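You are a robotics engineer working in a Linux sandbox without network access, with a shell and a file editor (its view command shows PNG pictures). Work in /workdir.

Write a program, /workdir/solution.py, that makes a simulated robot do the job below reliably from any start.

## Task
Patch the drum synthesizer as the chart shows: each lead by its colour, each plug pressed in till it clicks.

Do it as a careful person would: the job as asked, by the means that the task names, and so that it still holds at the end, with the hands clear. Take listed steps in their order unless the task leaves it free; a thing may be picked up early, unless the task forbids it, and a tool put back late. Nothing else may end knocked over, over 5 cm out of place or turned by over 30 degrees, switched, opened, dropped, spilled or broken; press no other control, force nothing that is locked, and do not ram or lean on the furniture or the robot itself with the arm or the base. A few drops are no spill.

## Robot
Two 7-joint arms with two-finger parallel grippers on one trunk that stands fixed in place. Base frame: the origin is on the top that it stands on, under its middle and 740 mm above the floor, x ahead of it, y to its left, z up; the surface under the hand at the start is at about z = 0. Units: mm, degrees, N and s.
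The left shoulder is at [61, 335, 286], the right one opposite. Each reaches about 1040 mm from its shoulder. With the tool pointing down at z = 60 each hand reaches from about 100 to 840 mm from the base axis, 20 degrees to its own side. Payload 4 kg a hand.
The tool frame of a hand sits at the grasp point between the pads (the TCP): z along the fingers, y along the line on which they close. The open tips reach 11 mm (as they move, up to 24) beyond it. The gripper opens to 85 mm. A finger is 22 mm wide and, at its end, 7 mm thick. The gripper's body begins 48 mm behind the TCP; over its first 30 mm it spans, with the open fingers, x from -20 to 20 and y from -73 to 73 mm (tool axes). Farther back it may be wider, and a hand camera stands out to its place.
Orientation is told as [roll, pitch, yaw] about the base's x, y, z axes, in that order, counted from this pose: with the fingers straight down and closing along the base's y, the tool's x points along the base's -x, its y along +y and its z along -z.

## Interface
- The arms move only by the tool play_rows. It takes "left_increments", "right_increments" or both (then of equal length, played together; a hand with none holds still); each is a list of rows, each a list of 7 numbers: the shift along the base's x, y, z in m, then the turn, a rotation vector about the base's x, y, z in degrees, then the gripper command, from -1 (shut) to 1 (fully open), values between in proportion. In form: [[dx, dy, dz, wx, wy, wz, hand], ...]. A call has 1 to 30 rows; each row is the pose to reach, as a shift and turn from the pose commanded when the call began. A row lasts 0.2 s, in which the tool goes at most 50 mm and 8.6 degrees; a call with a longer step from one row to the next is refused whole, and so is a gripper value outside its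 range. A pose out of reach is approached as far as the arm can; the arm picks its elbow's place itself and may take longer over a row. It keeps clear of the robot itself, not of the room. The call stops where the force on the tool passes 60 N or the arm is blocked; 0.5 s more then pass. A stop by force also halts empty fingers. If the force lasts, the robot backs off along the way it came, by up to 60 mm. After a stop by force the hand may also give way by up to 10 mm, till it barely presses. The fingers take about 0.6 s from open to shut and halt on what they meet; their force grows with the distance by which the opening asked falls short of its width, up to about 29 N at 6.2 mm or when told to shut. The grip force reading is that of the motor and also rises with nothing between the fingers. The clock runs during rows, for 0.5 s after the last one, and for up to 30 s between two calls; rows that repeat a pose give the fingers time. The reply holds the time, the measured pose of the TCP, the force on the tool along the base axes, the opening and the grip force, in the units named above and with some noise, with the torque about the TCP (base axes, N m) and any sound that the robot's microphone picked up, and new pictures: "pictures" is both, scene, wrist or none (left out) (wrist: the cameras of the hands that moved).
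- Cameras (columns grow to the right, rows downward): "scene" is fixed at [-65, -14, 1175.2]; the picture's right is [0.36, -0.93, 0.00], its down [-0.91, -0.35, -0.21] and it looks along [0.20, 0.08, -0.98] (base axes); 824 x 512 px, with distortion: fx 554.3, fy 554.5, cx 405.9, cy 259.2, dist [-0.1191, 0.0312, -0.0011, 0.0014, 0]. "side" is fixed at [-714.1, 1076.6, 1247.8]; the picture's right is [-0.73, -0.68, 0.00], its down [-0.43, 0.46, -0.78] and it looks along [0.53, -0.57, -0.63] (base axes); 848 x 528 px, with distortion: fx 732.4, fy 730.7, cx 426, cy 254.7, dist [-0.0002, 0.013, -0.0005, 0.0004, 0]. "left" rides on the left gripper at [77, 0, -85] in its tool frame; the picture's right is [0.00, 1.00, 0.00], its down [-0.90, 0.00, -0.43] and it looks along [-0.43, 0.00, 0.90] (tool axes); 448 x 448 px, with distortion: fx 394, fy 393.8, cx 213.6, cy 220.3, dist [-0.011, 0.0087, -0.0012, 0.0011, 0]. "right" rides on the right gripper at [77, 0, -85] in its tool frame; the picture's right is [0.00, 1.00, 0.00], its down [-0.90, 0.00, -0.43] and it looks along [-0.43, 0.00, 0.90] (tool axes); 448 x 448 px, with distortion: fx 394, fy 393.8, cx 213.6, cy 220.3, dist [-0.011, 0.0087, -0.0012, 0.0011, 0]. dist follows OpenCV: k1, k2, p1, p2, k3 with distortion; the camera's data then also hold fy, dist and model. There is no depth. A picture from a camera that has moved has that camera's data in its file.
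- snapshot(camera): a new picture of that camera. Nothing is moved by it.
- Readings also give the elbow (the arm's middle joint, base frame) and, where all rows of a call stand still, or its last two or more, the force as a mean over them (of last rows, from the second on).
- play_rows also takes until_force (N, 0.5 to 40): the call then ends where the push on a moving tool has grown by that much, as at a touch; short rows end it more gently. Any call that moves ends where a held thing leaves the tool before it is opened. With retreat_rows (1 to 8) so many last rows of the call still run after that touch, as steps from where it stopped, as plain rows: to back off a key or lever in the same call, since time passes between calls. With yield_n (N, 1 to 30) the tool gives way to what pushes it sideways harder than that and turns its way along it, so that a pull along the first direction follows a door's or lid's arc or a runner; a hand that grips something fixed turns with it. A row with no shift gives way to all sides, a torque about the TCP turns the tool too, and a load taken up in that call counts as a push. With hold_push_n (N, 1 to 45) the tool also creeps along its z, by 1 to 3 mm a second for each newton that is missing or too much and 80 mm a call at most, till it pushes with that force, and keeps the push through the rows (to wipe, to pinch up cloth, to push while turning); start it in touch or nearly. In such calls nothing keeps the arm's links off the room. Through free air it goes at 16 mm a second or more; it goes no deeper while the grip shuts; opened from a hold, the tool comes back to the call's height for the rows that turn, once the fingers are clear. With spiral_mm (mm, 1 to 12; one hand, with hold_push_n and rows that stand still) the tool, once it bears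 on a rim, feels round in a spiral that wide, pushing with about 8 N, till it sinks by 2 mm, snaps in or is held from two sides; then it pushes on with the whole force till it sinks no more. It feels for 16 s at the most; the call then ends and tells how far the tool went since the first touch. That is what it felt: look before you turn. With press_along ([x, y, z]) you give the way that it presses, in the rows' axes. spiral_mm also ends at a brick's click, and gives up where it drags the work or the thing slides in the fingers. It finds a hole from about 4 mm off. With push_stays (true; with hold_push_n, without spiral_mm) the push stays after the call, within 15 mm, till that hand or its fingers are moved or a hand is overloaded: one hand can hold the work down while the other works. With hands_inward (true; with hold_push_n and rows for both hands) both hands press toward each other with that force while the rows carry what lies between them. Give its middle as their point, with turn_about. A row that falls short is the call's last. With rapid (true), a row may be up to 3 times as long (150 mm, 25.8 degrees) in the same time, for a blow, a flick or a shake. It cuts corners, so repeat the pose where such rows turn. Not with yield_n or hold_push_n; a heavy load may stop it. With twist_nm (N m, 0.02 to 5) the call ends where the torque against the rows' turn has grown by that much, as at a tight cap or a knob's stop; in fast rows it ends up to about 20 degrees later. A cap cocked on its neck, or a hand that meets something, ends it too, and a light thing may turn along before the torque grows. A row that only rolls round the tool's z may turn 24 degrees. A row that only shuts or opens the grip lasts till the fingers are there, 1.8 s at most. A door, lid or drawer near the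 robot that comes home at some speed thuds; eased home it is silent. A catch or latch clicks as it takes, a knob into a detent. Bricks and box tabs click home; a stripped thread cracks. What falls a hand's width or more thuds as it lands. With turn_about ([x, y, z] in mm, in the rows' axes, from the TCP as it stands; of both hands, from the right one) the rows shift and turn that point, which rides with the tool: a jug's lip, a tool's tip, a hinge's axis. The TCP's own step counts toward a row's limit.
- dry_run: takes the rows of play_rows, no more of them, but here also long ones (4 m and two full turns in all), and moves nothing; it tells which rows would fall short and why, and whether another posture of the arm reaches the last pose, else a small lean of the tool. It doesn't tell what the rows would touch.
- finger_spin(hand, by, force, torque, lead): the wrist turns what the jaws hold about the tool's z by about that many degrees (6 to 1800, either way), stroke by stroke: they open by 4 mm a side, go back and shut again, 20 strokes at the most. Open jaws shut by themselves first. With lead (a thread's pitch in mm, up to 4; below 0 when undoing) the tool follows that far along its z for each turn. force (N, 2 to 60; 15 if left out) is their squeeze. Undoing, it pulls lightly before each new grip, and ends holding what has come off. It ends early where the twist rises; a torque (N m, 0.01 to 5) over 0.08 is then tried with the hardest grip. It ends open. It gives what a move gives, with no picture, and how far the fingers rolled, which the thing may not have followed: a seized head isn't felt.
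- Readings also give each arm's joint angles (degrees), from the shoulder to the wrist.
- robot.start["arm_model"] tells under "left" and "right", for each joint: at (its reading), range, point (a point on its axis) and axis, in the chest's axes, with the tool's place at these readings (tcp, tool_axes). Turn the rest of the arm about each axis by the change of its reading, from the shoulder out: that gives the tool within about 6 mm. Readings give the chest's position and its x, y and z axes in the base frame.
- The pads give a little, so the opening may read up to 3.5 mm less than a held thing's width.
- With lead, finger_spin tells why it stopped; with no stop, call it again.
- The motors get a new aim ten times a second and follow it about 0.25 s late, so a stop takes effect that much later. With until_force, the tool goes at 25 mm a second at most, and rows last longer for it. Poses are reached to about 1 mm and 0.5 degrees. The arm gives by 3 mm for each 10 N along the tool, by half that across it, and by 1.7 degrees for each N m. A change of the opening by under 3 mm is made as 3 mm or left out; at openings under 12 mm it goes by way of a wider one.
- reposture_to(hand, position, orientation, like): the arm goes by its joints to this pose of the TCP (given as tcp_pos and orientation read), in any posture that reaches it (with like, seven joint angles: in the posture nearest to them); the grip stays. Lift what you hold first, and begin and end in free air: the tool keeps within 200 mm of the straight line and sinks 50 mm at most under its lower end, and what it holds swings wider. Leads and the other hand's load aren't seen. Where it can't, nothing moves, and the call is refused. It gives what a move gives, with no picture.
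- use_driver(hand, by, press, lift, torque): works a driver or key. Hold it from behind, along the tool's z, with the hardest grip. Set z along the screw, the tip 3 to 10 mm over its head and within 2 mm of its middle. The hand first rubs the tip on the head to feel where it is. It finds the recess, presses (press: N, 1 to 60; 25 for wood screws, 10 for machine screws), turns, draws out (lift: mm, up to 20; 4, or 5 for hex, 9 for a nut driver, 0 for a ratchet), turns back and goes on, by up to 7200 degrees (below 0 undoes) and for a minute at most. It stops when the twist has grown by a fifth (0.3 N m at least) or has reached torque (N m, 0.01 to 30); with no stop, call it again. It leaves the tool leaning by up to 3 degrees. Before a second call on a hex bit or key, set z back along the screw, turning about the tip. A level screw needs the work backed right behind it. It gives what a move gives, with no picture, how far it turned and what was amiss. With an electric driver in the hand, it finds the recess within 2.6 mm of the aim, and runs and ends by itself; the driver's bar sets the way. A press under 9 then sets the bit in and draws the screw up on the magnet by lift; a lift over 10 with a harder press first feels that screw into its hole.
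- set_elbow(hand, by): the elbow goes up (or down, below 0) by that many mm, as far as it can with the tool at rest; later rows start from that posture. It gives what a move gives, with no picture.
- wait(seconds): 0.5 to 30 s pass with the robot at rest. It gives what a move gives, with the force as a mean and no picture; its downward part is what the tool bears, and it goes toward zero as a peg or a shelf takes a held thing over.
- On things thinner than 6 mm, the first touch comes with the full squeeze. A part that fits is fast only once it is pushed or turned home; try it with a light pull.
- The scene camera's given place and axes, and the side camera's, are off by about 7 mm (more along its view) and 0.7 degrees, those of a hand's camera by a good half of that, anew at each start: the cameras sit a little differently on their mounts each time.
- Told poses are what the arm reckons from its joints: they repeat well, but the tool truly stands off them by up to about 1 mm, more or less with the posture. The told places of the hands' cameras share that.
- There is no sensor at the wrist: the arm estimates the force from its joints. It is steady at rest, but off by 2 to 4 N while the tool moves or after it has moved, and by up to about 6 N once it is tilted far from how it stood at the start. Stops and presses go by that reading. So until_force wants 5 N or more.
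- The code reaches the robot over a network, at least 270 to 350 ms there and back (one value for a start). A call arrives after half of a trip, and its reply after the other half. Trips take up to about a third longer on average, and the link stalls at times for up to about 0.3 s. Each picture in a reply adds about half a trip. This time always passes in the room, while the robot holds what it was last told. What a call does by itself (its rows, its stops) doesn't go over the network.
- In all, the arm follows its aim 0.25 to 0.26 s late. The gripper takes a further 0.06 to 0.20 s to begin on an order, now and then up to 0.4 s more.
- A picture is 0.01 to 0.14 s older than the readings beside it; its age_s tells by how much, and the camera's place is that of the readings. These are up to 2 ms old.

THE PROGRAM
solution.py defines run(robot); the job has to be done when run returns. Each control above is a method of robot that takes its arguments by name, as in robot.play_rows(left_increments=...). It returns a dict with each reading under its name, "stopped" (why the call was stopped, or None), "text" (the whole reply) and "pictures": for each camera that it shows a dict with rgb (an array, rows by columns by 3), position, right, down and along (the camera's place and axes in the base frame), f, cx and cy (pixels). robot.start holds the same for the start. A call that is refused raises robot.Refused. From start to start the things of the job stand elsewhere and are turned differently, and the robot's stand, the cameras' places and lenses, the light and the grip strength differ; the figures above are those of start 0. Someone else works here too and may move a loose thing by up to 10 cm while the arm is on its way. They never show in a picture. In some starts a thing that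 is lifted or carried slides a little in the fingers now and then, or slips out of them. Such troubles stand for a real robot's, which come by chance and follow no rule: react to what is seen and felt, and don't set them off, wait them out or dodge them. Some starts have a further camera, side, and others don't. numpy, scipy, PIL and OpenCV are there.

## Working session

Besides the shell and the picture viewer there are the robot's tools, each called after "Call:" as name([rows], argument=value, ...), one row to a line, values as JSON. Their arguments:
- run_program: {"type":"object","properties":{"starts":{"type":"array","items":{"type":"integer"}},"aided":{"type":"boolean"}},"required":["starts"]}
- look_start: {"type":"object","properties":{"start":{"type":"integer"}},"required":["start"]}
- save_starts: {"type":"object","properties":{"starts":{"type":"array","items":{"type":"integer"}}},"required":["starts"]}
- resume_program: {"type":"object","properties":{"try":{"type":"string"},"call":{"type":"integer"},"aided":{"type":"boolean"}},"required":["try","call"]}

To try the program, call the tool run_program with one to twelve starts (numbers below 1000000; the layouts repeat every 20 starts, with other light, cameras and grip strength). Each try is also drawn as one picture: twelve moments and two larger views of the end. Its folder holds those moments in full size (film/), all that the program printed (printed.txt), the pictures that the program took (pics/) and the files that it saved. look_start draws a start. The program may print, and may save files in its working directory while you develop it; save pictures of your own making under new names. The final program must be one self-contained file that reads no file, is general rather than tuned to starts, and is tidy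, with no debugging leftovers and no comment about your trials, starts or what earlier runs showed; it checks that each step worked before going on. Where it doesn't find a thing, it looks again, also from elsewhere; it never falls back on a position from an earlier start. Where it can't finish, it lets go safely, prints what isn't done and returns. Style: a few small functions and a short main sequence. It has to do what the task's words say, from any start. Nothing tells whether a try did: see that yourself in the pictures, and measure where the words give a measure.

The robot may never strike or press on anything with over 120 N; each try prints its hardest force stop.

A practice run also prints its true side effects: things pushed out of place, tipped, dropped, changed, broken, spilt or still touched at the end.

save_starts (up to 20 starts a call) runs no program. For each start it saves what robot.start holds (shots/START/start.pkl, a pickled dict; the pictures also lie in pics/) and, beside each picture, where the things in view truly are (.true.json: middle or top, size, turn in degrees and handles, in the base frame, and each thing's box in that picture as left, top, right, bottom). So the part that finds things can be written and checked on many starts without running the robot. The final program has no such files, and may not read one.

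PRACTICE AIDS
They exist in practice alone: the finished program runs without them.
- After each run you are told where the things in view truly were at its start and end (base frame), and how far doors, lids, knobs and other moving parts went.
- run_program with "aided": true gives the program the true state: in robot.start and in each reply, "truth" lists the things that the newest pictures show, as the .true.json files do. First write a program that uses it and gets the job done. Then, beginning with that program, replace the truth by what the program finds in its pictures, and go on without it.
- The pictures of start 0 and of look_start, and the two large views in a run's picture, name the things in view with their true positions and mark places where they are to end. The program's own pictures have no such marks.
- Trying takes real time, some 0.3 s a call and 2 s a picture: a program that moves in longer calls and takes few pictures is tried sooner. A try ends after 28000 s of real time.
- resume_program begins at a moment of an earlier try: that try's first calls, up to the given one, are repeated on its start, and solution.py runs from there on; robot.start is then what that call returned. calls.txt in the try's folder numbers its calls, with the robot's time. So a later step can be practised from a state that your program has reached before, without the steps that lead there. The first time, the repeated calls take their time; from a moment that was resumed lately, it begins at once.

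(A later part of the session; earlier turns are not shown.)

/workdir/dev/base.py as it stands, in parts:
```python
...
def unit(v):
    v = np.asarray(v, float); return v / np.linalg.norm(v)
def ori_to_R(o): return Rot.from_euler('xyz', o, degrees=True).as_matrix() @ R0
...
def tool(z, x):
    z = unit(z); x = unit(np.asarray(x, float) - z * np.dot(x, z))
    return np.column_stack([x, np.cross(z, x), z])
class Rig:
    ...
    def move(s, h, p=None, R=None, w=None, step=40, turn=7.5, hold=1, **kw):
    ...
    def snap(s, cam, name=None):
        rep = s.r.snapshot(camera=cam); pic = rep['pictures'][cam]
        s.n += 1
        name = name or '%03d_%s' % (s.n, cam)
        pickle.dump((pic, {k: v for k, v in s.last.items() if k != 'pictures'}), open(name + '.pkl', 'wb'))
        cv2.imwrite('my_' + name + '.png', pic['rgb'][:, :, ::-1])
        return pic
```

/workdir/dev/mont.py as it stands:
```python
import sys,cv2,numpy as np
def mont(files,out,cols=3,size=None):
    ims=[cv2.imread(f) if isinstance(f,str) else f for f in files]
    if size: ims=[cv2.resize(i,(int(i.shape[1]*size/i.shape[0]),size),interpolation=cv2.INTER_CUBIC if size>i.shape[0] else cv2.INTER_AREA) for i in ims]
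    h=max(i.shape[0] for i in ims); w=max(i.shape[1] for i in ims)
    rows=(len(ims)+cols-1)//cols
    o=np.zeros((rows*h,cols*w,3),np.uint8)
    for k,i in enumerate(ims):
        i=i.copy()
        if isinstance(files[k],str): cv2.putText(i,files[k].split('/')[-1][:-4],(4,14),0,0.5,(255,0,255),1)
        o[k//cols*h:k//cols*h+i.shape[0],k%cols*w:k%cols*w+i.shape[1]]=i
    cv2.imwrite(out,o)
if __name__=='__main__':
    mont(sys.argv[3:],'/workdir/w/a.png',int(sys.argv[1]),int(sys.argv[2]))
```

View /workdir/w/a.png

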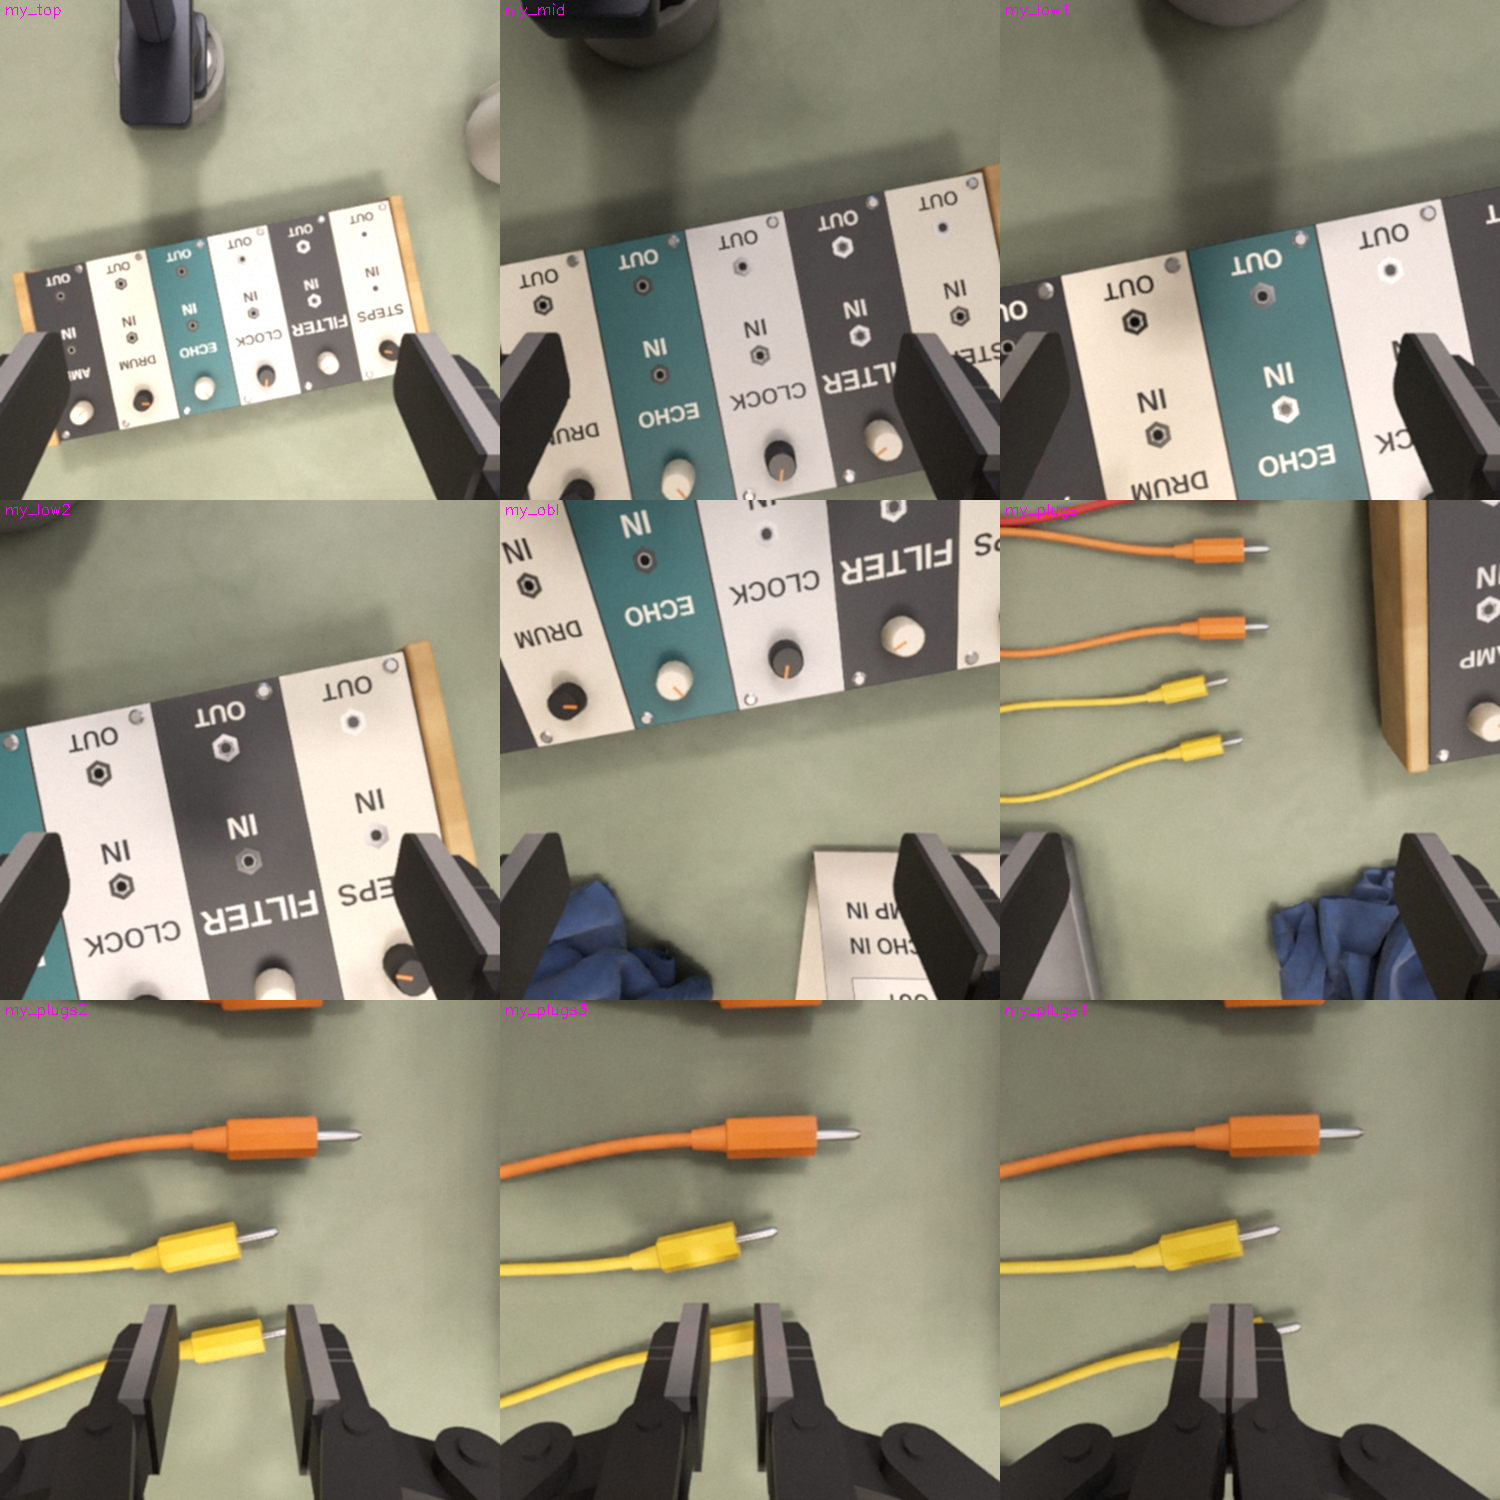

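```bash
cd /workdir; cat > dev/cam.py <<'EOF'
import numpy as np, cv2, pickle
def load(f): return pickle.load(open(f,'rb'))
def K(p): return np.array([[p['f'],0,p['cx']],[0,p.get('fy',p['f']),p['cy']],[0,0,1.]])
def axes(p): return np.array([p['right'],p['down'],p['along']],float)
def rays(p,uv):
    uv=np.asarray(uv,float).reshape(-1,1,2)
    n=cv2.undistortPoints(uv,K(p),np.asarray(p['dist'],float)).reshape(-1,2)
    d=np.c_[n,np.ones(len(n))]@axes(p)
    return d/np.linalg.norm(d,axis=1,keepdims=True)
def onz(p,uv,z):
    d=rays(p,uv); o=np.asarray(p['position']); return o+d*((z-o[2])/d[:,2:3])
def proj(p,X):
    c=(np.asarray(X,float).reshape(-1,3)-p['position'])@axes(p).T
    return cv2.projectPoints(c,np.zeros(3),np.zeros(3),K(p),np.asarray(p['dist'],float))[0].reshape(-1,2)
def tri(obs):
    A=np.zeros((3,3));b=np.zeros(3)
    for p,uv in obs:
        d=rays(p,uv)[0];M=np.eye(3)-np.outer(d,d);A+=M;b+=M@p['position']
    X=np.linalg.solve(A,b)
    return X,[np.round(proj(p,X)[0]-uv,1).tolist() for p,uv in obs]
EOF
cd runs/003_start0; python3 -c "
import sys; sys.path.insert(0,'../../dev')
from cam import *
np.set_printoptions(precision=1,suppress=True)
P={n:load(n+'.pkl')[0] for n in 'top mid low1 low2 obl plugs plugs2 plugs3 plugs4'.split()}
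off=dict(zip(P,[(c*500,r*500) for r in range(3) for c in range(3)]))
def o(n,x,y): return P[n],(np.array([x,y])-off[n]+.5)*448/500-.5
for name,obs in dict(
 echo_in=[o('top',192.5,325.5),o('mid',660,375),o('low1',1286,409),o('obl',645,560)],
 echo_out=[o('top',181.5,271.5),o('mid',642.5,286),o('low1',1262.5,296)],
 drum_in=[o('top',131.5,337.5),o('low1',1158,434.5),o('obl',529,585)],
 clock_in=[o('top',253.5,313),o('mid',760,355),o('low2',121.5,886),o('obl',766.5,533.5)],
 clock_out=[o('top',242,259),o('mid',742,266.5),o('low2',99,773)],
 steps_in=[o('top',375,288),o('mid',960,316),o('low2',376,835)],
 steps_out=[o('top',364,234),o('mid',942.5,227),o('low2',352.5,722)],
 corner=[o('top',389,197),o('mid',981,172),o('low2',403,652)],
 knob=[o('top',266,377),o('mid',781,467),o('obl',786,665)],
 ).items(): print(name,*tri(obs))
for n,pts in dict(top=[(26,273),(389,197),(14,272),(401,195),(120,430),(365,381)],).items():
  for q in pts: print(q,onz(*o(n,*q),44))
for q in [(362,1135),(317,1135),(228,1139),(193,1140),(270,1117),(270,1158),(278,1232),(238,1239),(160,1254)]: print(q,onz(*o('plugs2',*q),6))
for n in ['plugs2','plugs3','plugs4']:
  p,l=load(n+'.pkl'); print(l['right_tcp_pos'],l['right_orientation'],p['position'])
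print(onz(*o('plugs4',1232,1304),60-24), onz(*o('plugs3',732,1304),60-24))
"
```

```text
echo_in [233.   19.7  59.8] [[-0.2, -1.6], [-0.2, -0.9], [1.8, 0.8], [-0.8, 3.8]]
echo_out [187.6   9.6  54.6] [[-0.2, -0.6], [0.5, 0.0], [-0.1, 1.1]]
drum_in [243.2 -32.9  59.1] [[0.2, -1.7], [1.2, -0.0], [-1.1, 3.4]]
clock_in [222.3  72.3  60.5] [[-0.1, -1.5], [0.8, -0.5], [-1.7, 0.6], [0.5, 3.5]]
clock_out [176.9  62.5  55.8] [[-0.2, -0.6], [0.3, 0.0], [0.1, 1.1]]
steps_in [203.  178.7  54. ] [[-0.1, -0.4], [-0.3, 0.1], [0.5, 0.6]]
steps_out [155.6 168.3  56.6] [[-0.3, -0.6], [0.2, 0.2], [0.4, 0.8]]
corner [123.9 193.5  46.7] [[-0.3, 0.8], [-0.6, -1.1], [1.4, -0.4]]
knob [273.8  81.7  74.8] [[-0.4, -1.0], [0.2, 0.1], [0.5, 1.6]]
(26, 273) [[ 189.7 -131.9   44. ]]
(389, 197) [[122.8 194.7  44. ]]
(14, 272) [[ 188.8 -142.7   44. ]]
(401, 195) [[121.  205.4  44. ]]
(120, 430) [[331.5 -47.8  44. ]]
(365, 381) [[287.8 172.6  44. ]]
(362, 1135) [[ 269.2 -181.1    6. ]]
(317, 1135) [[ 269.2 -195.     6. ]]
(228, 1139) [[ 270.5 -222.6    6. ]]
(193, 1140) [[ 270.8 -233.5    6. ]]
(270, 1117) [[ 263.8 -209.7    6. ]]
(270, 1158) [[ 276.4 -209.4    6. ]]
(278, 1232) [[ 302.  -205.8    6. ]]
(238, 1239) [[ 304.7 -219.5    6. ]]
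(160, 1254) [[ 310.5 -246.9    6. ]]
[319.9, -219.7, 60.5] [-0.2, 0.0, -0.1] [ 241.6 -218.7  143.9]
[319.9, -219.8, 59.4] [0.2, 0.1, -0.1] [ 242.5 -219.5  143.4]
[320.5, -220.7, 60.3] [0.2, 0.2, -0.1] [ 242.9 -220.4  144.3]
[[ 312.8 -222.    36. ]] [[ 311.9 -221.1   36. ]]
```

```bash
cd /workdir; cat > dev/e2.py <<'EOF'
def run(robot):
    g = Rig(robot)
    g.move('left', [440,135,380])
    a=np.radians(2); d=np.array([-np.sin(a),np.cos(a),0]); c=np.array([343,-207,6.])
    R = tool([0,0,-1],d)
    tip=c+25*d
    p=tip-d*12+d*11
    print(robot.dry_run(right_increments=[[0,0,0,0,0,-88,1]])['text'])
    g.move('right', [p[0],p[1],120], R, w=24)
    g.snap('right','a0')
    g.move('right', [p[0],p[1],35], R,hold=2); g.snap('right','a1')
    g.move('right', [p[0],p[1],25.5], R,step=5,hold=2)
    g.move('right', [p[0],p[1],25.5], R,w=0,hold=3); g.snap('right','a2')
    print(g.last['text'])
    for k,z in enumerate([60,150,250,330,420]):
        g.move('right', [p[0],p[1]-40*(k>1),z], R,step=25); g.snap('right','b%d'%k); g.snap('scene','s%d'%k)
    for k in range(3):
        robot.wait(seconds=1); g.snap('scene','t%d'%k)
    g.snap('side','side')
    print(g.last['text'])
EOF
cat dev/base.py dev/e2.py > solution.py
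```

```text
(no output)
```

Call:
run_program(starts=[1])

```text
start 1: the program ran to its end; ended at 34 s after 31 calls; force stops 0; side effects: dc yellow b is still touched; picture: runs/004_start1/film.png
truly, at the start (base frame, mm): yellow patch lead middle [323.0, -310.0, 3.0]; yellow patch plug middle [303.0, -207.0, 6.0], turned 9.0 degrees; yellow patch plug middle [343.0, -207.0, 6.0], turned 2.0 degrees; red patch lead middle [187.0, -309.0, 3.0]; red patch plug middle [167.0, -206.0, 6.0], turned 8.0 degrees; red patch plug middle [207.0, -206.0, 6.0], turned 2.0 degrees; blue patch lead middle [243.0, 447.0, 3.0]; blue patch plug middle [267.0, 345.0, 6.0], turned -171.0 degrees; blue patch plug middle [227.0, 343.0, 6.0], turned -176.0 degrees; green patch lead middle [157.0, 453.0, 3.0]; green patch plug middle [185.0, 353.0, 6.0], turned -168.0 degrees; green patch plug middle [146.0, 349.0, 6.0], turned -173.0 degrees; orange patch lead middle [255.0, -310.0, 3.0]; orange patch plug middle [235.0, -207.0, 6.0], turned 8.0 degrees; orange patch plug middle [275.0, -207.0, 6.0], turned 2.0 degrees; patch chart middle [510.0, 294.0, 133.0], turned -89.0 degrees
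truly, at the end (base frame, mm): yellow patch lead middle [349.0, -309.0, 253.0]; yellow patch plug middle [325.0, -309.0, 68.0], turned 83.0 degrees; yellow patch plug middle [342.0, -247.0, 400.0], turned 11.0 degrees; red patch lead middle [187.0, -309.0, 3.0]; red patch plug middle [167.0, -206.0, 6.0], turned 8.0 degrees; red patch plug middle [207.0, -206.0, 6.0], turned 2.0 degrees; blue patch lead middle [243.0, 447.0, 3.0]; blue patch plug middle [267.0, 345.0, 6.0], turned -171.0 degrees; blue patch plug middle [227.0, 343.0, 6.0], turned -176.0 degrees; green patch lead middle [157.0, 453.0, 3.0]; green patch plug middle [185.0, 353.0, 6.0], turned -168.0 degrees; green patch plug middle [146.0, 349.0, 6.0], turned -173.0 degrees; orange patch lead middle [255.0, -310.0, 3.0]; orange patch plug middle [235.0, -207.0, 6.0], turned 168.0 degrees; orange patch plug middle [275.0, -207.0, 6.0], turned 2.0 degrees; patch chart middle [510.0, 294.0, 133.0], turned -89.0 degrees
 [ 342.2 -183.    25.5] err [ 0.3 -0.8 -0.3] ang 0.2 F [2.3, -1.8, 1.2] w 23.7 None q [  7  37 -28 130  47  23  18] t 9.8
move right [ 342.2 -183.    25.5] err [-0.4  0.3 -0.2] ang 0.2 F [2.2, -0.2, 1.4] w 3.2 None q [  7  37 -28 130  47  24  18] t 11.4
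t: 11.4
left_tcp_pos: [439.9, 135.2, 380.2]
left_orientation: [-0.1, 0.0, -0.1]
left_contact_force: [-2.1, -0.1, 0.6]
left_mean force: [-2.08, -0.11, 0.61]
left_moment: [-0.14, -0.47, -0.06]
left_grip_width: 85.2
left_gripper_force: 0.1
left_joint angles: [6.3, 18.0, -30.2, 74.0, 8.9, 90.3, 144.9]
left_elbow: [187.1, 322.2, 687.0]
right_tcp_pos: [341.8, -182.7, 25.3]
right_orientation: [-0.1, -0.2, -88.0]
right_contact_force: [2.2, -0.2, 1.4]
right_mean force: [2.07, -0.45, 1.32]
right_moment: [0.19, 0.28, -0.1]
right_grip_width: 3.2
right_gripper_force: 25.1
right_joint angles: [6.8, 37.4, -28.2, 129.6, 46.6, 23.5, 18.0]
right_elbow: [311.9, -306.1, 622.1]
right joints allow a turn about the tool's z of: [310.0, -190.0]
chest position: [-0.2, 0.1, 285.9]
chest axes: [[1.0, 0.0, 0.0], [0.0, 1.0, 0.0], [0.0, 0.0, 1.0]]
move right [ 342.2 -183.    60. ] err [ 0.5 -0.6  0.6] ang 0.2 F [0.8, -2.0, -0.6] w 3.2 None q [  0  33 -36 128  40  30  25] t 13.4
move right [ 342.2 -183.   150. ] err [0.1 1.  0.3] ang 0.1 F [0.5, -0.6, -0.5] w 3.2 None q [-12  23 -51 122  25  46  38] t 16.4
move right [ 342.2 -223.   250. ] err [-0.3 -0.2  0.4] ang 0.1 F [0.6, -1.9, 0.1] w 3.2 None q [-34   9 -60 113   8  63  62] t 19.5
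move right [ 342.2 -223.   330. ] err [ 0.8  0.2 -0.4] ang 0.1 F [0.4, -0.2, 1.3] w 3.2 None q [-39   2 -60 102   1  78  71] t 22.4
move right [ 342.2 -223.   420. ] err [-0.6 -0.4  0. ] ang 0.6 F [-0.1, -0.3, 0.3] w 3.2 None q [-39  -1 -57  86  -1  94  74] t 25.4
t: 25.4
left_tcp_pos: [439.9, 135.2, 380.1]
left_orientation: [-0.1, 0.0, -0.1]
left_contact_force: [-2.2, -0.1, 0.7]
left_moment: [-0.14, -0.49, -0.06]
left_grip_width: 85.2
left_gripper_force: 0.0
left_joint angles: [6.3, 18.0, -30.2, 74.0, 8.9, 90.3, 144.9]
left_elbow: [187.1, 322.2, 687.0]
right_tcp_pos: [341.6, -223.4, 420.0]
right_orientation: [0.0, 0.4, -88.4]
right_contact_force: [-0.1, -0.3, 0.3]
right_moment: [-0.01, -0.16, 0.08]
right_grip_width: 3.2
right_gripper_force: 25.0
right_joint angles: [-38.8, -0.9, -56.8, 86.3, -1.2, 94.1, 73.6]
right_elbow: [45.0, -329.0, 705.9]
right joints allow a turn about the tool's z of: [300.0, -100.0]
chest position: [-0.2, 0.1, 285.9]
chest axes: [[1.0, 0.0, 0.0], [0.0, 1.0, 0.0], [0.0, 0.0, 1.0]]
```

```bash
cd /workdir/runs/004_start1; python3 -c "
import sys; sys.path.insert(0,'../../dev')
from mont import *
a=[cv2.imread('my_%s.png'%n)[0:512,130:500] for n in 's1 s2 s3 s4 t0 t2'.split()]
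b=[cv2.resize(cv2.imread('my_%s.png'%n),(370,370)) for n in 'a1 a2 b1 b4'.split()]
cv2.imwrite('/workdir/w/a.png',np.vstack([np.hstack([a[1],a[2],a[3],a[5]]),np.hstack(b)]))
"
```

```text
(no output)
```

View /workdir/w/a.png

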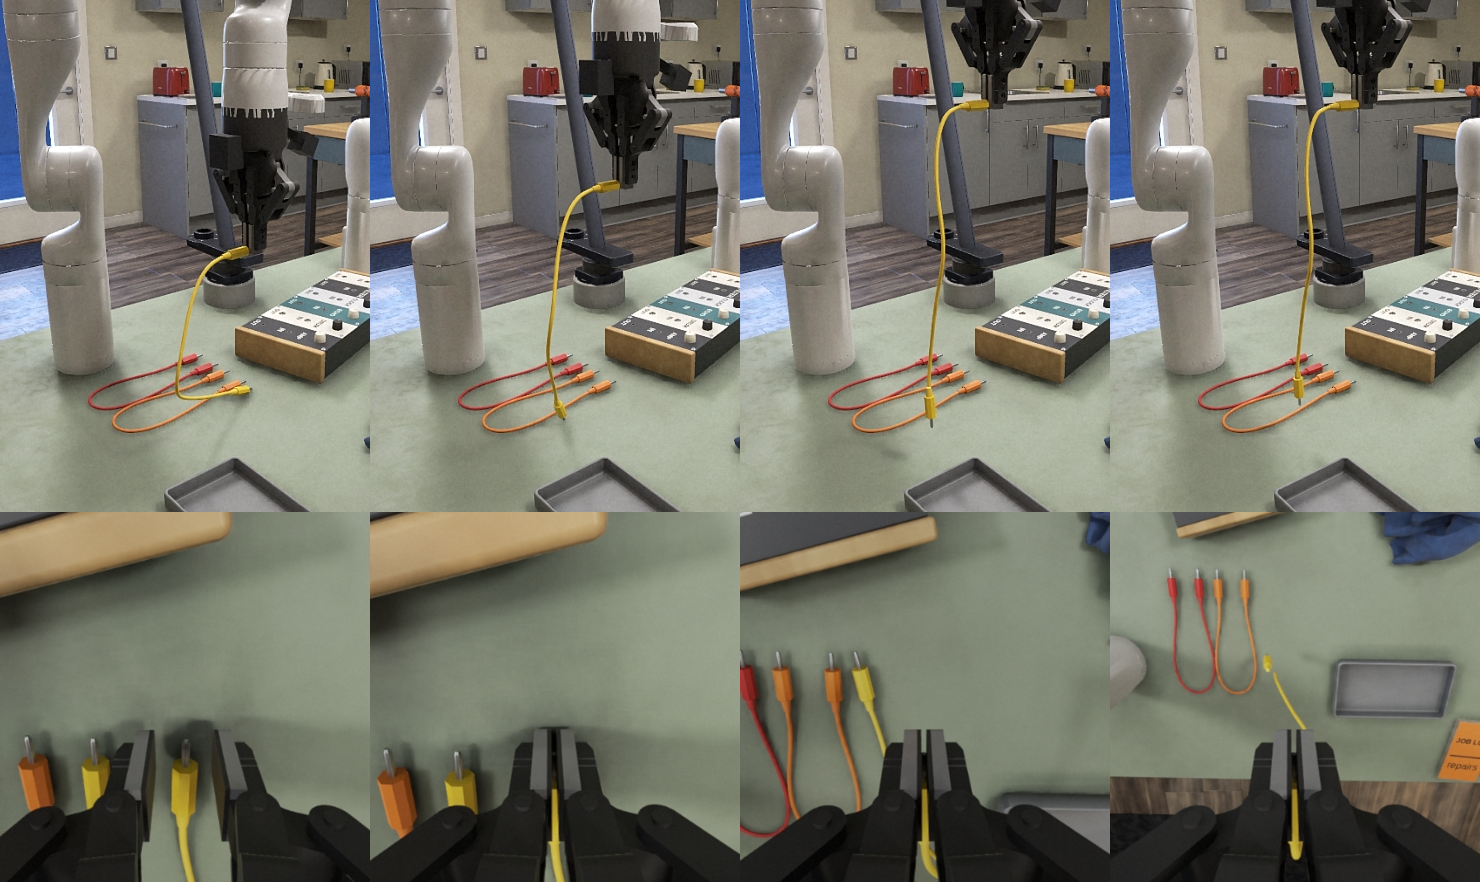

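```bash
cd /workdir; cat > dev/kin.py <<'EOF'
class Chain:
    """Forward and inverse kinematics of one arm, in the base frame."""
    def __init__(s, start, hand):
        m = start['arm_model'][hand]
        o = np.array(start['chest position'])
        s.at, s.axis = np.array(m['at']), np.array([unit(a) for a in m['axis']])
        s.point, s.tcp = np.array(m['point']) + o, np.array(m['tcp']) + o
        s.R = ori_to_R(start[hand + '_orientation'])
        s.lo, s.hi = np.array(m['range']).T
    def fk(s, q):
        R, t, pts, axs = np.eye(3), np.zeros(3), [], []
        for a, p, T in zip(s.axis, s.point, Rot.from_rotvec(s.axis * (np.asarray(q) - s.at)[:, None], degrees=True).as_matrix()):
            pts.append(R @ p + t); axs.append(R @ a)
            t = t + R @ (p - T @ p); R = R @ T
        return R @ s.tcp + t, R @ s.R, np.array(pts), np.array(axs)
    def ik(s, p, R, q, n=60, up=0.0):
        q = np.array(q, float)
        for i in range(n):
            c, C, pts, axs = s.fk(q)
            e = np.r_[(p - c) / 300, Rot.from_matrix(R @ C.T).as_rotvec()]
            if np.linalg.norm(e) < 1e-3 and (not up or i > n - 10): return q
            J = np.vstack([np.cross(axs, c - pts).T / 300, axs.T])
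            Ji = J.T @ np.linalg.inv(J @ J.T + 1e-3 * np.eye(6))
            dq = Ji @ e
            if up and i < n - 10:
                g = np.zeros(7); g[:3] = np.cross(axs[:3], pts[3] - pts[:3])[:, 2] / 300
                dq += up * (g - Ji @ (J @ g))
            q = np.clip(q + np.degrees(dq * min(1, 0.4 / np.abs(dq).max())), s.lo, s.hi)
        return None
EOF
cat > dev/k1.py <<'EOF'
exec(open('dev/base.py').read()); exec(open('dev/kin.py').read())
np.set_printoptions(precision=0,suppress=True)
s=pickle.load(open('shots/1/start.pkl','rb'))
A=Chain(s,'left');B=Chain(s,'right')
print(B.fk([6.8, 37.4, -28.2, 129.6, 46.6, 23.5, 18.0])[0])
def path(C,q,p1,R1):
    p0,Ra=C.fk(q)[:2]; rv=Rot.from_matrix(R1@Ra.T).as_rotvec()
    for f in np.linspace(0,1,12)[1:]:
        q=C.ik(p0+(p1-p0)*f,Rot.from_rotvec(rv*f).as_matrix()@Ra,q,n=25,up=0.3)
        if q is None: return None
    return q
qa=path(A,A.at,np.array([340,-180,25.]),tool([0,0,-1],[0,-1,0])); print('pick',qa)
for P in [(300,-100,200),(300,0,200),(250,100,200)]:
  for tilt in (30,45,60):
    for ang in (30,45,60):
        t=np.radians(tilt); n=np.array([-np.sin(t),0,np.cos(t)]); u=np.array([-np.cos(t),0,-np.sin(t)]); y=np.array([0,1,0.])
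        b=np.radians(ang); d=np.cos(b)*y+np.sin(b)*u; a=-np.sin(b)*y+np.cos(b)*u
        ph=np.radians(12)
        RA=tool(a,-d); RB=tool(np.cos(ph)*d-np.sin(ph)*n,n)
        P=np.array(P,float)
        q1=path(A,qa,P-19*a+13*d,RA); q2=path(B,B.at,P-28*RB[:,2],RB)
        print(P,tilt,ang,q1,None if q1 is None else A.fk(q1)[2][5],q2)
EOF
python3 dev/k1.py
```

```text
[ 342. -183.   25.]
pick [63. 54.  4. 76. -4. 51. 32.]
[ 300. -100.  200.] 30 30 [ 28.  49.   1.  85. -53.  91.  68.] [541.  76. 339.] None
[ 300. -100.  200.] 30 45 [ 24.  46.   1. 101. -65.  82.  81.] [493. 142. 311.] None
[ 300. -100.  200.] 30 60 [ 21.  46.   1. 116. -80.  79.  99.] [433. 191. 276.] [  9.  35.   1. 102. -35.  87. 169.]
[ 300. -100.  200.] 45 30 [ 31.  40.   1.  92. -50.  79.  72.] [497.  76. 396.] None
[ 300. -100.  200.] 45 45 [ 26.  38.   1. 107. -65.  72.  89.] [458. 142. 358.] None
[ 300. -100.  200.] 45 60 [ 22.  41.   1. 121. -83.  71. 111.] [408. 191. 308.] [  8.  24.  -2. 110. -35.  75. 173.]
[ 300. -100.  200.] 60 30 [ 34.  31.   1.  99. -47.  65.  75.] [439.  76. 441.] None
[ 300. -100.  200.] 60 45 [ 28.  31.   0. 113. -67.  60.  98.] [412. 142. 393.] None
[ 300. -100.  200.] 60 60 [ 24.  35.   1. 126. -88.  64. 125.] [377. 191. 332.] None
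[300.   0. 200.] 30 30 [ 19.  46.   2.  94. -45.  93.  76.] [541. 176. 339.] None
[300.   0. 200.] 30 45 [ 12.  44.   2. 108. -55.  86.  88.] [493. 242. 311.] [ 13.  34.  -0. 111. -54.  76. 171.]
[300.   0. 200.] 30 60 [  7.  45.   1. 121. -67.  82. 104.] [432. 291. 276.] [ 20.  37.   1.  97. -43.  84. 161.]
[300.   0. 200.] 45 30 [ 21.  36.   2. 101. -44.  81.  81.] [497. 176. 396.] None
[300.   0. 200.] 45 45 [ 14.  36.   2. 113. -56.  76.  96.] [458. 242. 358.] None
[300.   0. 200.] 45 60 [  7.  39.   2. 125. -69.  75. 116.] [408. 291. 308.] [ 21.  27.  -2. 105. -41.  70. 164.]
[300.   0. 200.] 60 30 [ 23.  26.   2. 109. -43.  68.  85.] [439. 176. 441.] None
[300.   0. 200.] 60 45 [ 15.  28.   2. 120. -59.  65. 106.] [412. 242. 393.] None
[300.   0. 200.] 60 60 [  8.  34.   2. 131. -74.  69. 130.] [377. 291. 332.] [ 19.  18. -10. 113. -38.  54. 164.]
[250. 100. 200.] 30 30 [  9.  40.   2. 109. -37.  90.  87.] [491. 276. 339.] None
[250. 100. 200.] 30 45 [ -0.  40.   2. 119. -44.  85.  98.] [443. 342. 311.] [ 28.  33.  -2. 113. -65.  67. 167.]
[250. 100. 200.] 30 60 [ -9.  44.   2. 129. -52.  81. 112.] [382. 391. 276.] [ 33.  37.  -0.  97. -51.  77. 154.]
[250. 100. 200.] 45 30 [ 10.  30.   3. 115. -37.  80.  92.] [447. 276. 396.] None
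[250. 100. 200.] 45 45 [  0.  31.   3. 125. -46.  77. 107.] [408. 342. 358.] [ 28.  25.  -7. 119. -66.  53. 174.]
[250. 100. 200.] 45 60 [-10.  38.   3. 134. -54.  76. 125.] [358. 391. 308.] [ 35.  28.  -3. 103. -47.  63. 154.]
[250. 100. 200.] 60 30 [ 12.  19.   4. 122. -38.  70.  97.] [389. 276. 441.] None
[250. 100. 200.] 60 45 [  1.  23.   4. 131. -49.  69. 117.] [362. 342. 393.] None
[250. 100. 200.] 60 60 [-10.  32.   4. 139. -58.  71. 139.] [327. 391. 332.] [ 35.  20. -12. 110. -39.  46. 150.]
```

```bash
cd /workdir; cat > dev/e3.py <<'EOF'
def run(robot):
    g = Rig(robot)
    g.move('right', [380,-450,400], tool([0,0,-1],[0,1,0]))
    a=np.radians(2); d=np.array([-np.sin(a),np.cos(a),0]); c=np.array([343,-207,6.])
    R = tool([0,0,-1],-d)
    tip=c+25*d
    p=tip-d*12.5+d*11
    g.move('left', [p[0],p[1]+100,330], R, w=24)
    g.move('left', [p[0],p[1],60], R,hold=2); g.snap('left','a0')
    g.move('left', [p[0],p[1],25],R,step=8,hold=2)
    g.move('left', [p[0],p[1],25], R,w=0,hold=3)
    g.move('left', [p[0],p[1],150], R); g.snap('left','a1')
    t=np.radians(40); d=np.array([np.sin(t),0,-np.cos(t)]); n=np.array([np.cos(t),0,np.sin(t)]); a=np.array([0,-1,0.])
    P=np.array([340,-150,230.])   # front face of body
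    RA=tool(a,-d)
    g.move('left',P+12.5*d-19*a,RA); g.snap('left','a2'); g.snap('scene','s0')
    ph=np.radians(12)
    RB=tool(np.cos(ph)*d-np.sin(ph)*n,n); zb=RB[:,2]
    pb=P-5*d-24*zb
    g.move('right',pb-100*zb+40*n,RB,w=30); g.snap('right','b0')
    g.move('right',pb-30*zb+30*n,RB); g.snap('right','b1'); g.snap('left','a3')
    g.move('right',pb,RB,step=8,hold=2); g.snap('right','b2'); g.snap('left','a4'); g.snap('scene','s1')
    print(g.last['text'])
    g.move('right',pb,RB,w=0,hold=3); g.snap('left','a5')
    g.move('left',w=24,hold=3)
    g.move('left',P+12.5*d-60*a,RA); g.snap('left','a6'); g.snap('right','b3'); g.snap('scene','s2')
    g.move('right',pb,tool([0,0,-1],[1,0,0])); g.snap('right','b4'); g.snap('scene','s3')
    print(g.last['text'])
EOF
cat dev/base.py dev/e3.py > solution.py
```

```text
(no output)
```

Call:
run_program(starts=[1])

```text
start 1: the program ran to its end; ended at 43 s after 30 calls; force stops 0; side effects: dc yellow b is still touched; picture: runs/005_start1/film.png
truly, at the start (base frame, mm): yellow patch lead middle [323.0, -310.0, 3.0]; yellow patch plug middle [303.0, -207.0, 6.0], turned 9.0 degrees; yellow patch plug middle [343.0, -207.0, 6.0], turned 2.0 degrees; red patch lead middle [187.0, -309.0, 3.0]; red patch plug middle [167.0, -206.0, 6.0], turned 8.0 degrees; red patch plug middle [207.0, -206.0, 6.0], turned 2.0 degrees; blue patch lead middle [243.0, 447.0, 3.0]; blue patch plug middle [267.0, 345.0, 6.0], turned -171.0 degrees; blue patch plug middle [227.0, 343.0, 6.0], turned -176.0 degrees; green patch lead middle [157.0, 453.0, 3.0]; green patch plug middle [185.0, 353.0, 6.0], turned -168.0 degrees; green patch plug middle [146.0, 349.0, 6.0], turned -173.0 degrees; orange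 patch lead middle [255.0, -310.0, 3.0]; orange patch plug middle [235.0, -207.0, 6.0], turned 8.0 degrees; orange patch plug middle [275.0, -207.0, 6.0], turned 2.0 degrees; patch chart middle [510.0, 294.0, 133.0], turned -89.0 degrees
truly, at the end (base frame, mm): yellow patch lead middle [258.0, -184.0, 188.0]; yellow patch plug middle [284.0, -177.0, 24.0], turned -56.0 degrees; yellow patch plug middle [325.0, -150.0, 235.0], turned -89.0 degrees; red patch lead middle [187.0, -309.0, 3.0]; red patch plug middle [167.0, -206.0, 6.0], turned 8.0 degrees; red patch plug middle [207.0, -206.0, 6.0], turned 2.0 degrees; blue patch lead middle [243.0, 447.0, 3.0]; blue patch plug middle [267.0, 345.0, 6.0], turned -171.0 degrees; blue patch plug middle [227.0, 343.0, 6.0], turned -176.0 degrees; green patch lead middle [157.0, 453.0, 3.0]; green patch plug middle [185.0, 353.0, 6.0], turned -168.0 degrees; green patch plug middle [146.0, 349.0, 6.0], turned -173.0 degrees; orange patch lead middle [255.0, -310.0, 3.0]; orange patch plug middle [235.0, -207.0, 6.0], turned 168.0 degrees; orange patch plug middle [275.0, -207.0, 6.0], turned 2.0 degrees; drum synthesizer middle [230.0, 45.0, 32.0], turned -75.0 degrees
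 -150.   369. ] err [-0.5  0.1 -0.7] ang 0.3 F [-1.2, -1.5, 1.9] w 29.6 None q [-81 -65 -27 113 -52 105  41] t 25.2
move right [ 334.4 -150.   300.8] err [ 0.5 -0.5  0.6] ang 0.3 F [0.6, 1.4, 0.5] w 29.6 None q [-82 -68 -36 122 -58  96  42] t 27.2
move right [ 325.5 -150.   255. ] err [ 0.7 -0.4 -0.1] ang 0.2 F [1.0, -1.7, 1.3] w 29.6 None q [-85 -76 -34 129 -61 100  48] t 30.8
t: 30.8
left_tcp_pos: [348.6, -131.1, 219.8]
left_orientation: [-90.1, 50.5, 0.0]
left_contact_force: [-2.6, 0.3, 1.8]
left_mean force: [-2.63, 0.23, 1.83]
left_moment: [0.06, -0.15, 0.52]
left_grip_width: 3.2
left_gripper_force: 24.8
left_joint angles: [-4.4, 67.4, -45.0, 127.5, 63.6, -54.2, 61.5]
left_elbow: [445.2, 367.0, 452.0]
right_tcp_pos: [326.2, -150.4, 254.9]
right_orientation: [0.0, 28.1, -179.8]
right_contact_force: [1.0, -1.7, 1.3]
right_mean force: [0.87, -1.53, 1.24]
right_moment: [0.25, 0.11, 0.3]
right_grip_width: 29.6
right_gripper_force: 0.1
right_joint angles: [-84.6, -75.7, -34.5, 129.3, -61.3, 99.7, 47.6]
right_elbow: [14.9, 76.0, 386.1]
right joints allow a turn about the tool's z of: [230.0, 0.0]
chest position: [-0.2, 0.1, 285.9]
chest axes: [[1.0, 0.0, 0.0], [0.0, 1.0, 0.0], [0.0, 0.0, 1.0]]
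move right [ 325.5 -150.   255. ] err [-0.2  0.2  0.2] ang 0.2 F [1.1, -1.9, 1.7] w 12.0 None q [-84 -76 -34 129 -61 100  47] t 34.0
move left [ 348.6 -130.8  219.8] err [-0.3  0.   0.2] ang 0.1 F [-2.7, 0.5, 1.7] w 24.1 None q [ -4  67 -45 128  63 -54  62] t 36.4
move left [348.  -90.  220.4] err [-0.1  0.2 -0.6] ang 0.3 F [-2.6, 0.2, 1.4] w 24.1 None q [-11  67 -44 131  70 -55  61] t 37.9
move right [ 325.5 -150.   255. ] err [-0.  -0.3  0.4] ang 0.4 F [-0.1, -2.2, 0.6] w 12.0 None q [-93 -57 -62 110 -49 101  36] t 41.3
t: 41.3
left_tcp_pos: [348.0, -90.1, 219.9]
left_orientation: [-90.4, 50.1, -0.2]
left_contact_force: [-2.6, 0.1, 1.4]
left_moment: [0.01, -0.09, 0.47]
left_grip_width: 24.1
left_gripper_force: 0.1
left_joint angles: [-10.6, 67.2, -43.5, 130.7, 69.8, -54.6, 60.5]
left_elbow: [437.9, 408.1, 452.9]
right_tcp_pos: [325.5, -150.3, 255.4]
right_orientation: [0.0, -0.2, 179.7]
right_contact_force: [-0.1, -2.2, 0.6]
right_moment: [0.37, -0.09, 0.03]
right_grip_width: 12.0
right_gripper_force: 29.8
right_joint angles: [-93.4, -57.3, -61.7, 109.6, -48.9, 101.3, 35.5]
right_elbow: [73.0, 27.0, 509.0]
right joints allow a turn about the tool's z of: [220.0, -190.0]
chest position: [-0.2, 0.1, 285.9]
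chest axes: [[1.0, 0.0, 0.0], [0.0, 1.0, 0.0], [0.0, 0.0, 1.0]]
```

```bash
cd /workdir/runs/005_start1; grep -h ^move printed.txt | head -9|cut -c1-170; python3 -c "
import sys; sys.path.insert(0,'../../dev')
from mont import *
a=[cv2.imread('my_%s.png'%n)[0:400,150:550] for n in 's1 s3'.split()]
mont(a+['my_%s.png'%n for n in 'a0 a2 a4 a6 b1 b2 b3 b4'.split()],'/workdir/w/a.png',4,380)
"
```

```text
move right [ 380. -450.  400.] err [-0.3  0.5 -0.1] ang 0.2 F [1.8, -1.0, -0.5] w 85.2 None q [-80  13 -75  84  13  92  96] t 3.3
move left [342.2 -83.5 330. ] err [ 0.1  0.  -0.5] ang 0.1 F [-0.1, 0.9, -0.2] w 23.7 None q [ 47  28 -16  67   7  86  27] t 7.0
move left [ 342.2 -183.5   60. ] err [-0.5  0.4  0.8] ang 0.1 F [0.0, 0.8, 0.4] w 23.7 None q [ 55  52 -13  73  12  56  19] t 9.9
move left [ 342.2 -183.5   25. ] err [-0.2 -0.2  0. ] ang 0.1 F [0.5, 0.7, 1.3] w 23.7 None q [ 55  55 -12  74  13  52  18] t 12.7
move left [ 342.2 -183.5   25. ] err [0.5 0.6 0. ] ang 0.1 F [0.6, 0.8, 1.0] w 3.2 None q [ 55  55 -12  74  13  52  18] t 14.3
move left [ 342.2 -183.5  150. ] err [-0.3 -0.5  0.4] ang 0.1 F [-0.8, -0.2, -0.1] w 3.2 None q [ 54  46 -14  68  11  68  20] t 16.2
move left [ 348.  -131.   220.4] err [ 0.6  0.2 -0.1] ang 0.5 F [-2.7, 0.1, 1.7] w 3.2 None q [ -4  68 -45 128  64 -54  62] t 20.4
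move right [ 309.2 -150.   369. ] err [-0.5  0.1 -0.7] ang 0.3 F [-1.2, -1.5, 1.9] w 29.6 None q [-81 -65 -27 113 -52 105  41] t 25.2
move right [ 334.4 -150.   300.8] err [ 0.5 -0.5  0.6] ang 0.3 F [0.6, 1.4, 0.5] w 29.6 None q [-82 -68 -36 122 -58  96  42] t 27.2
```

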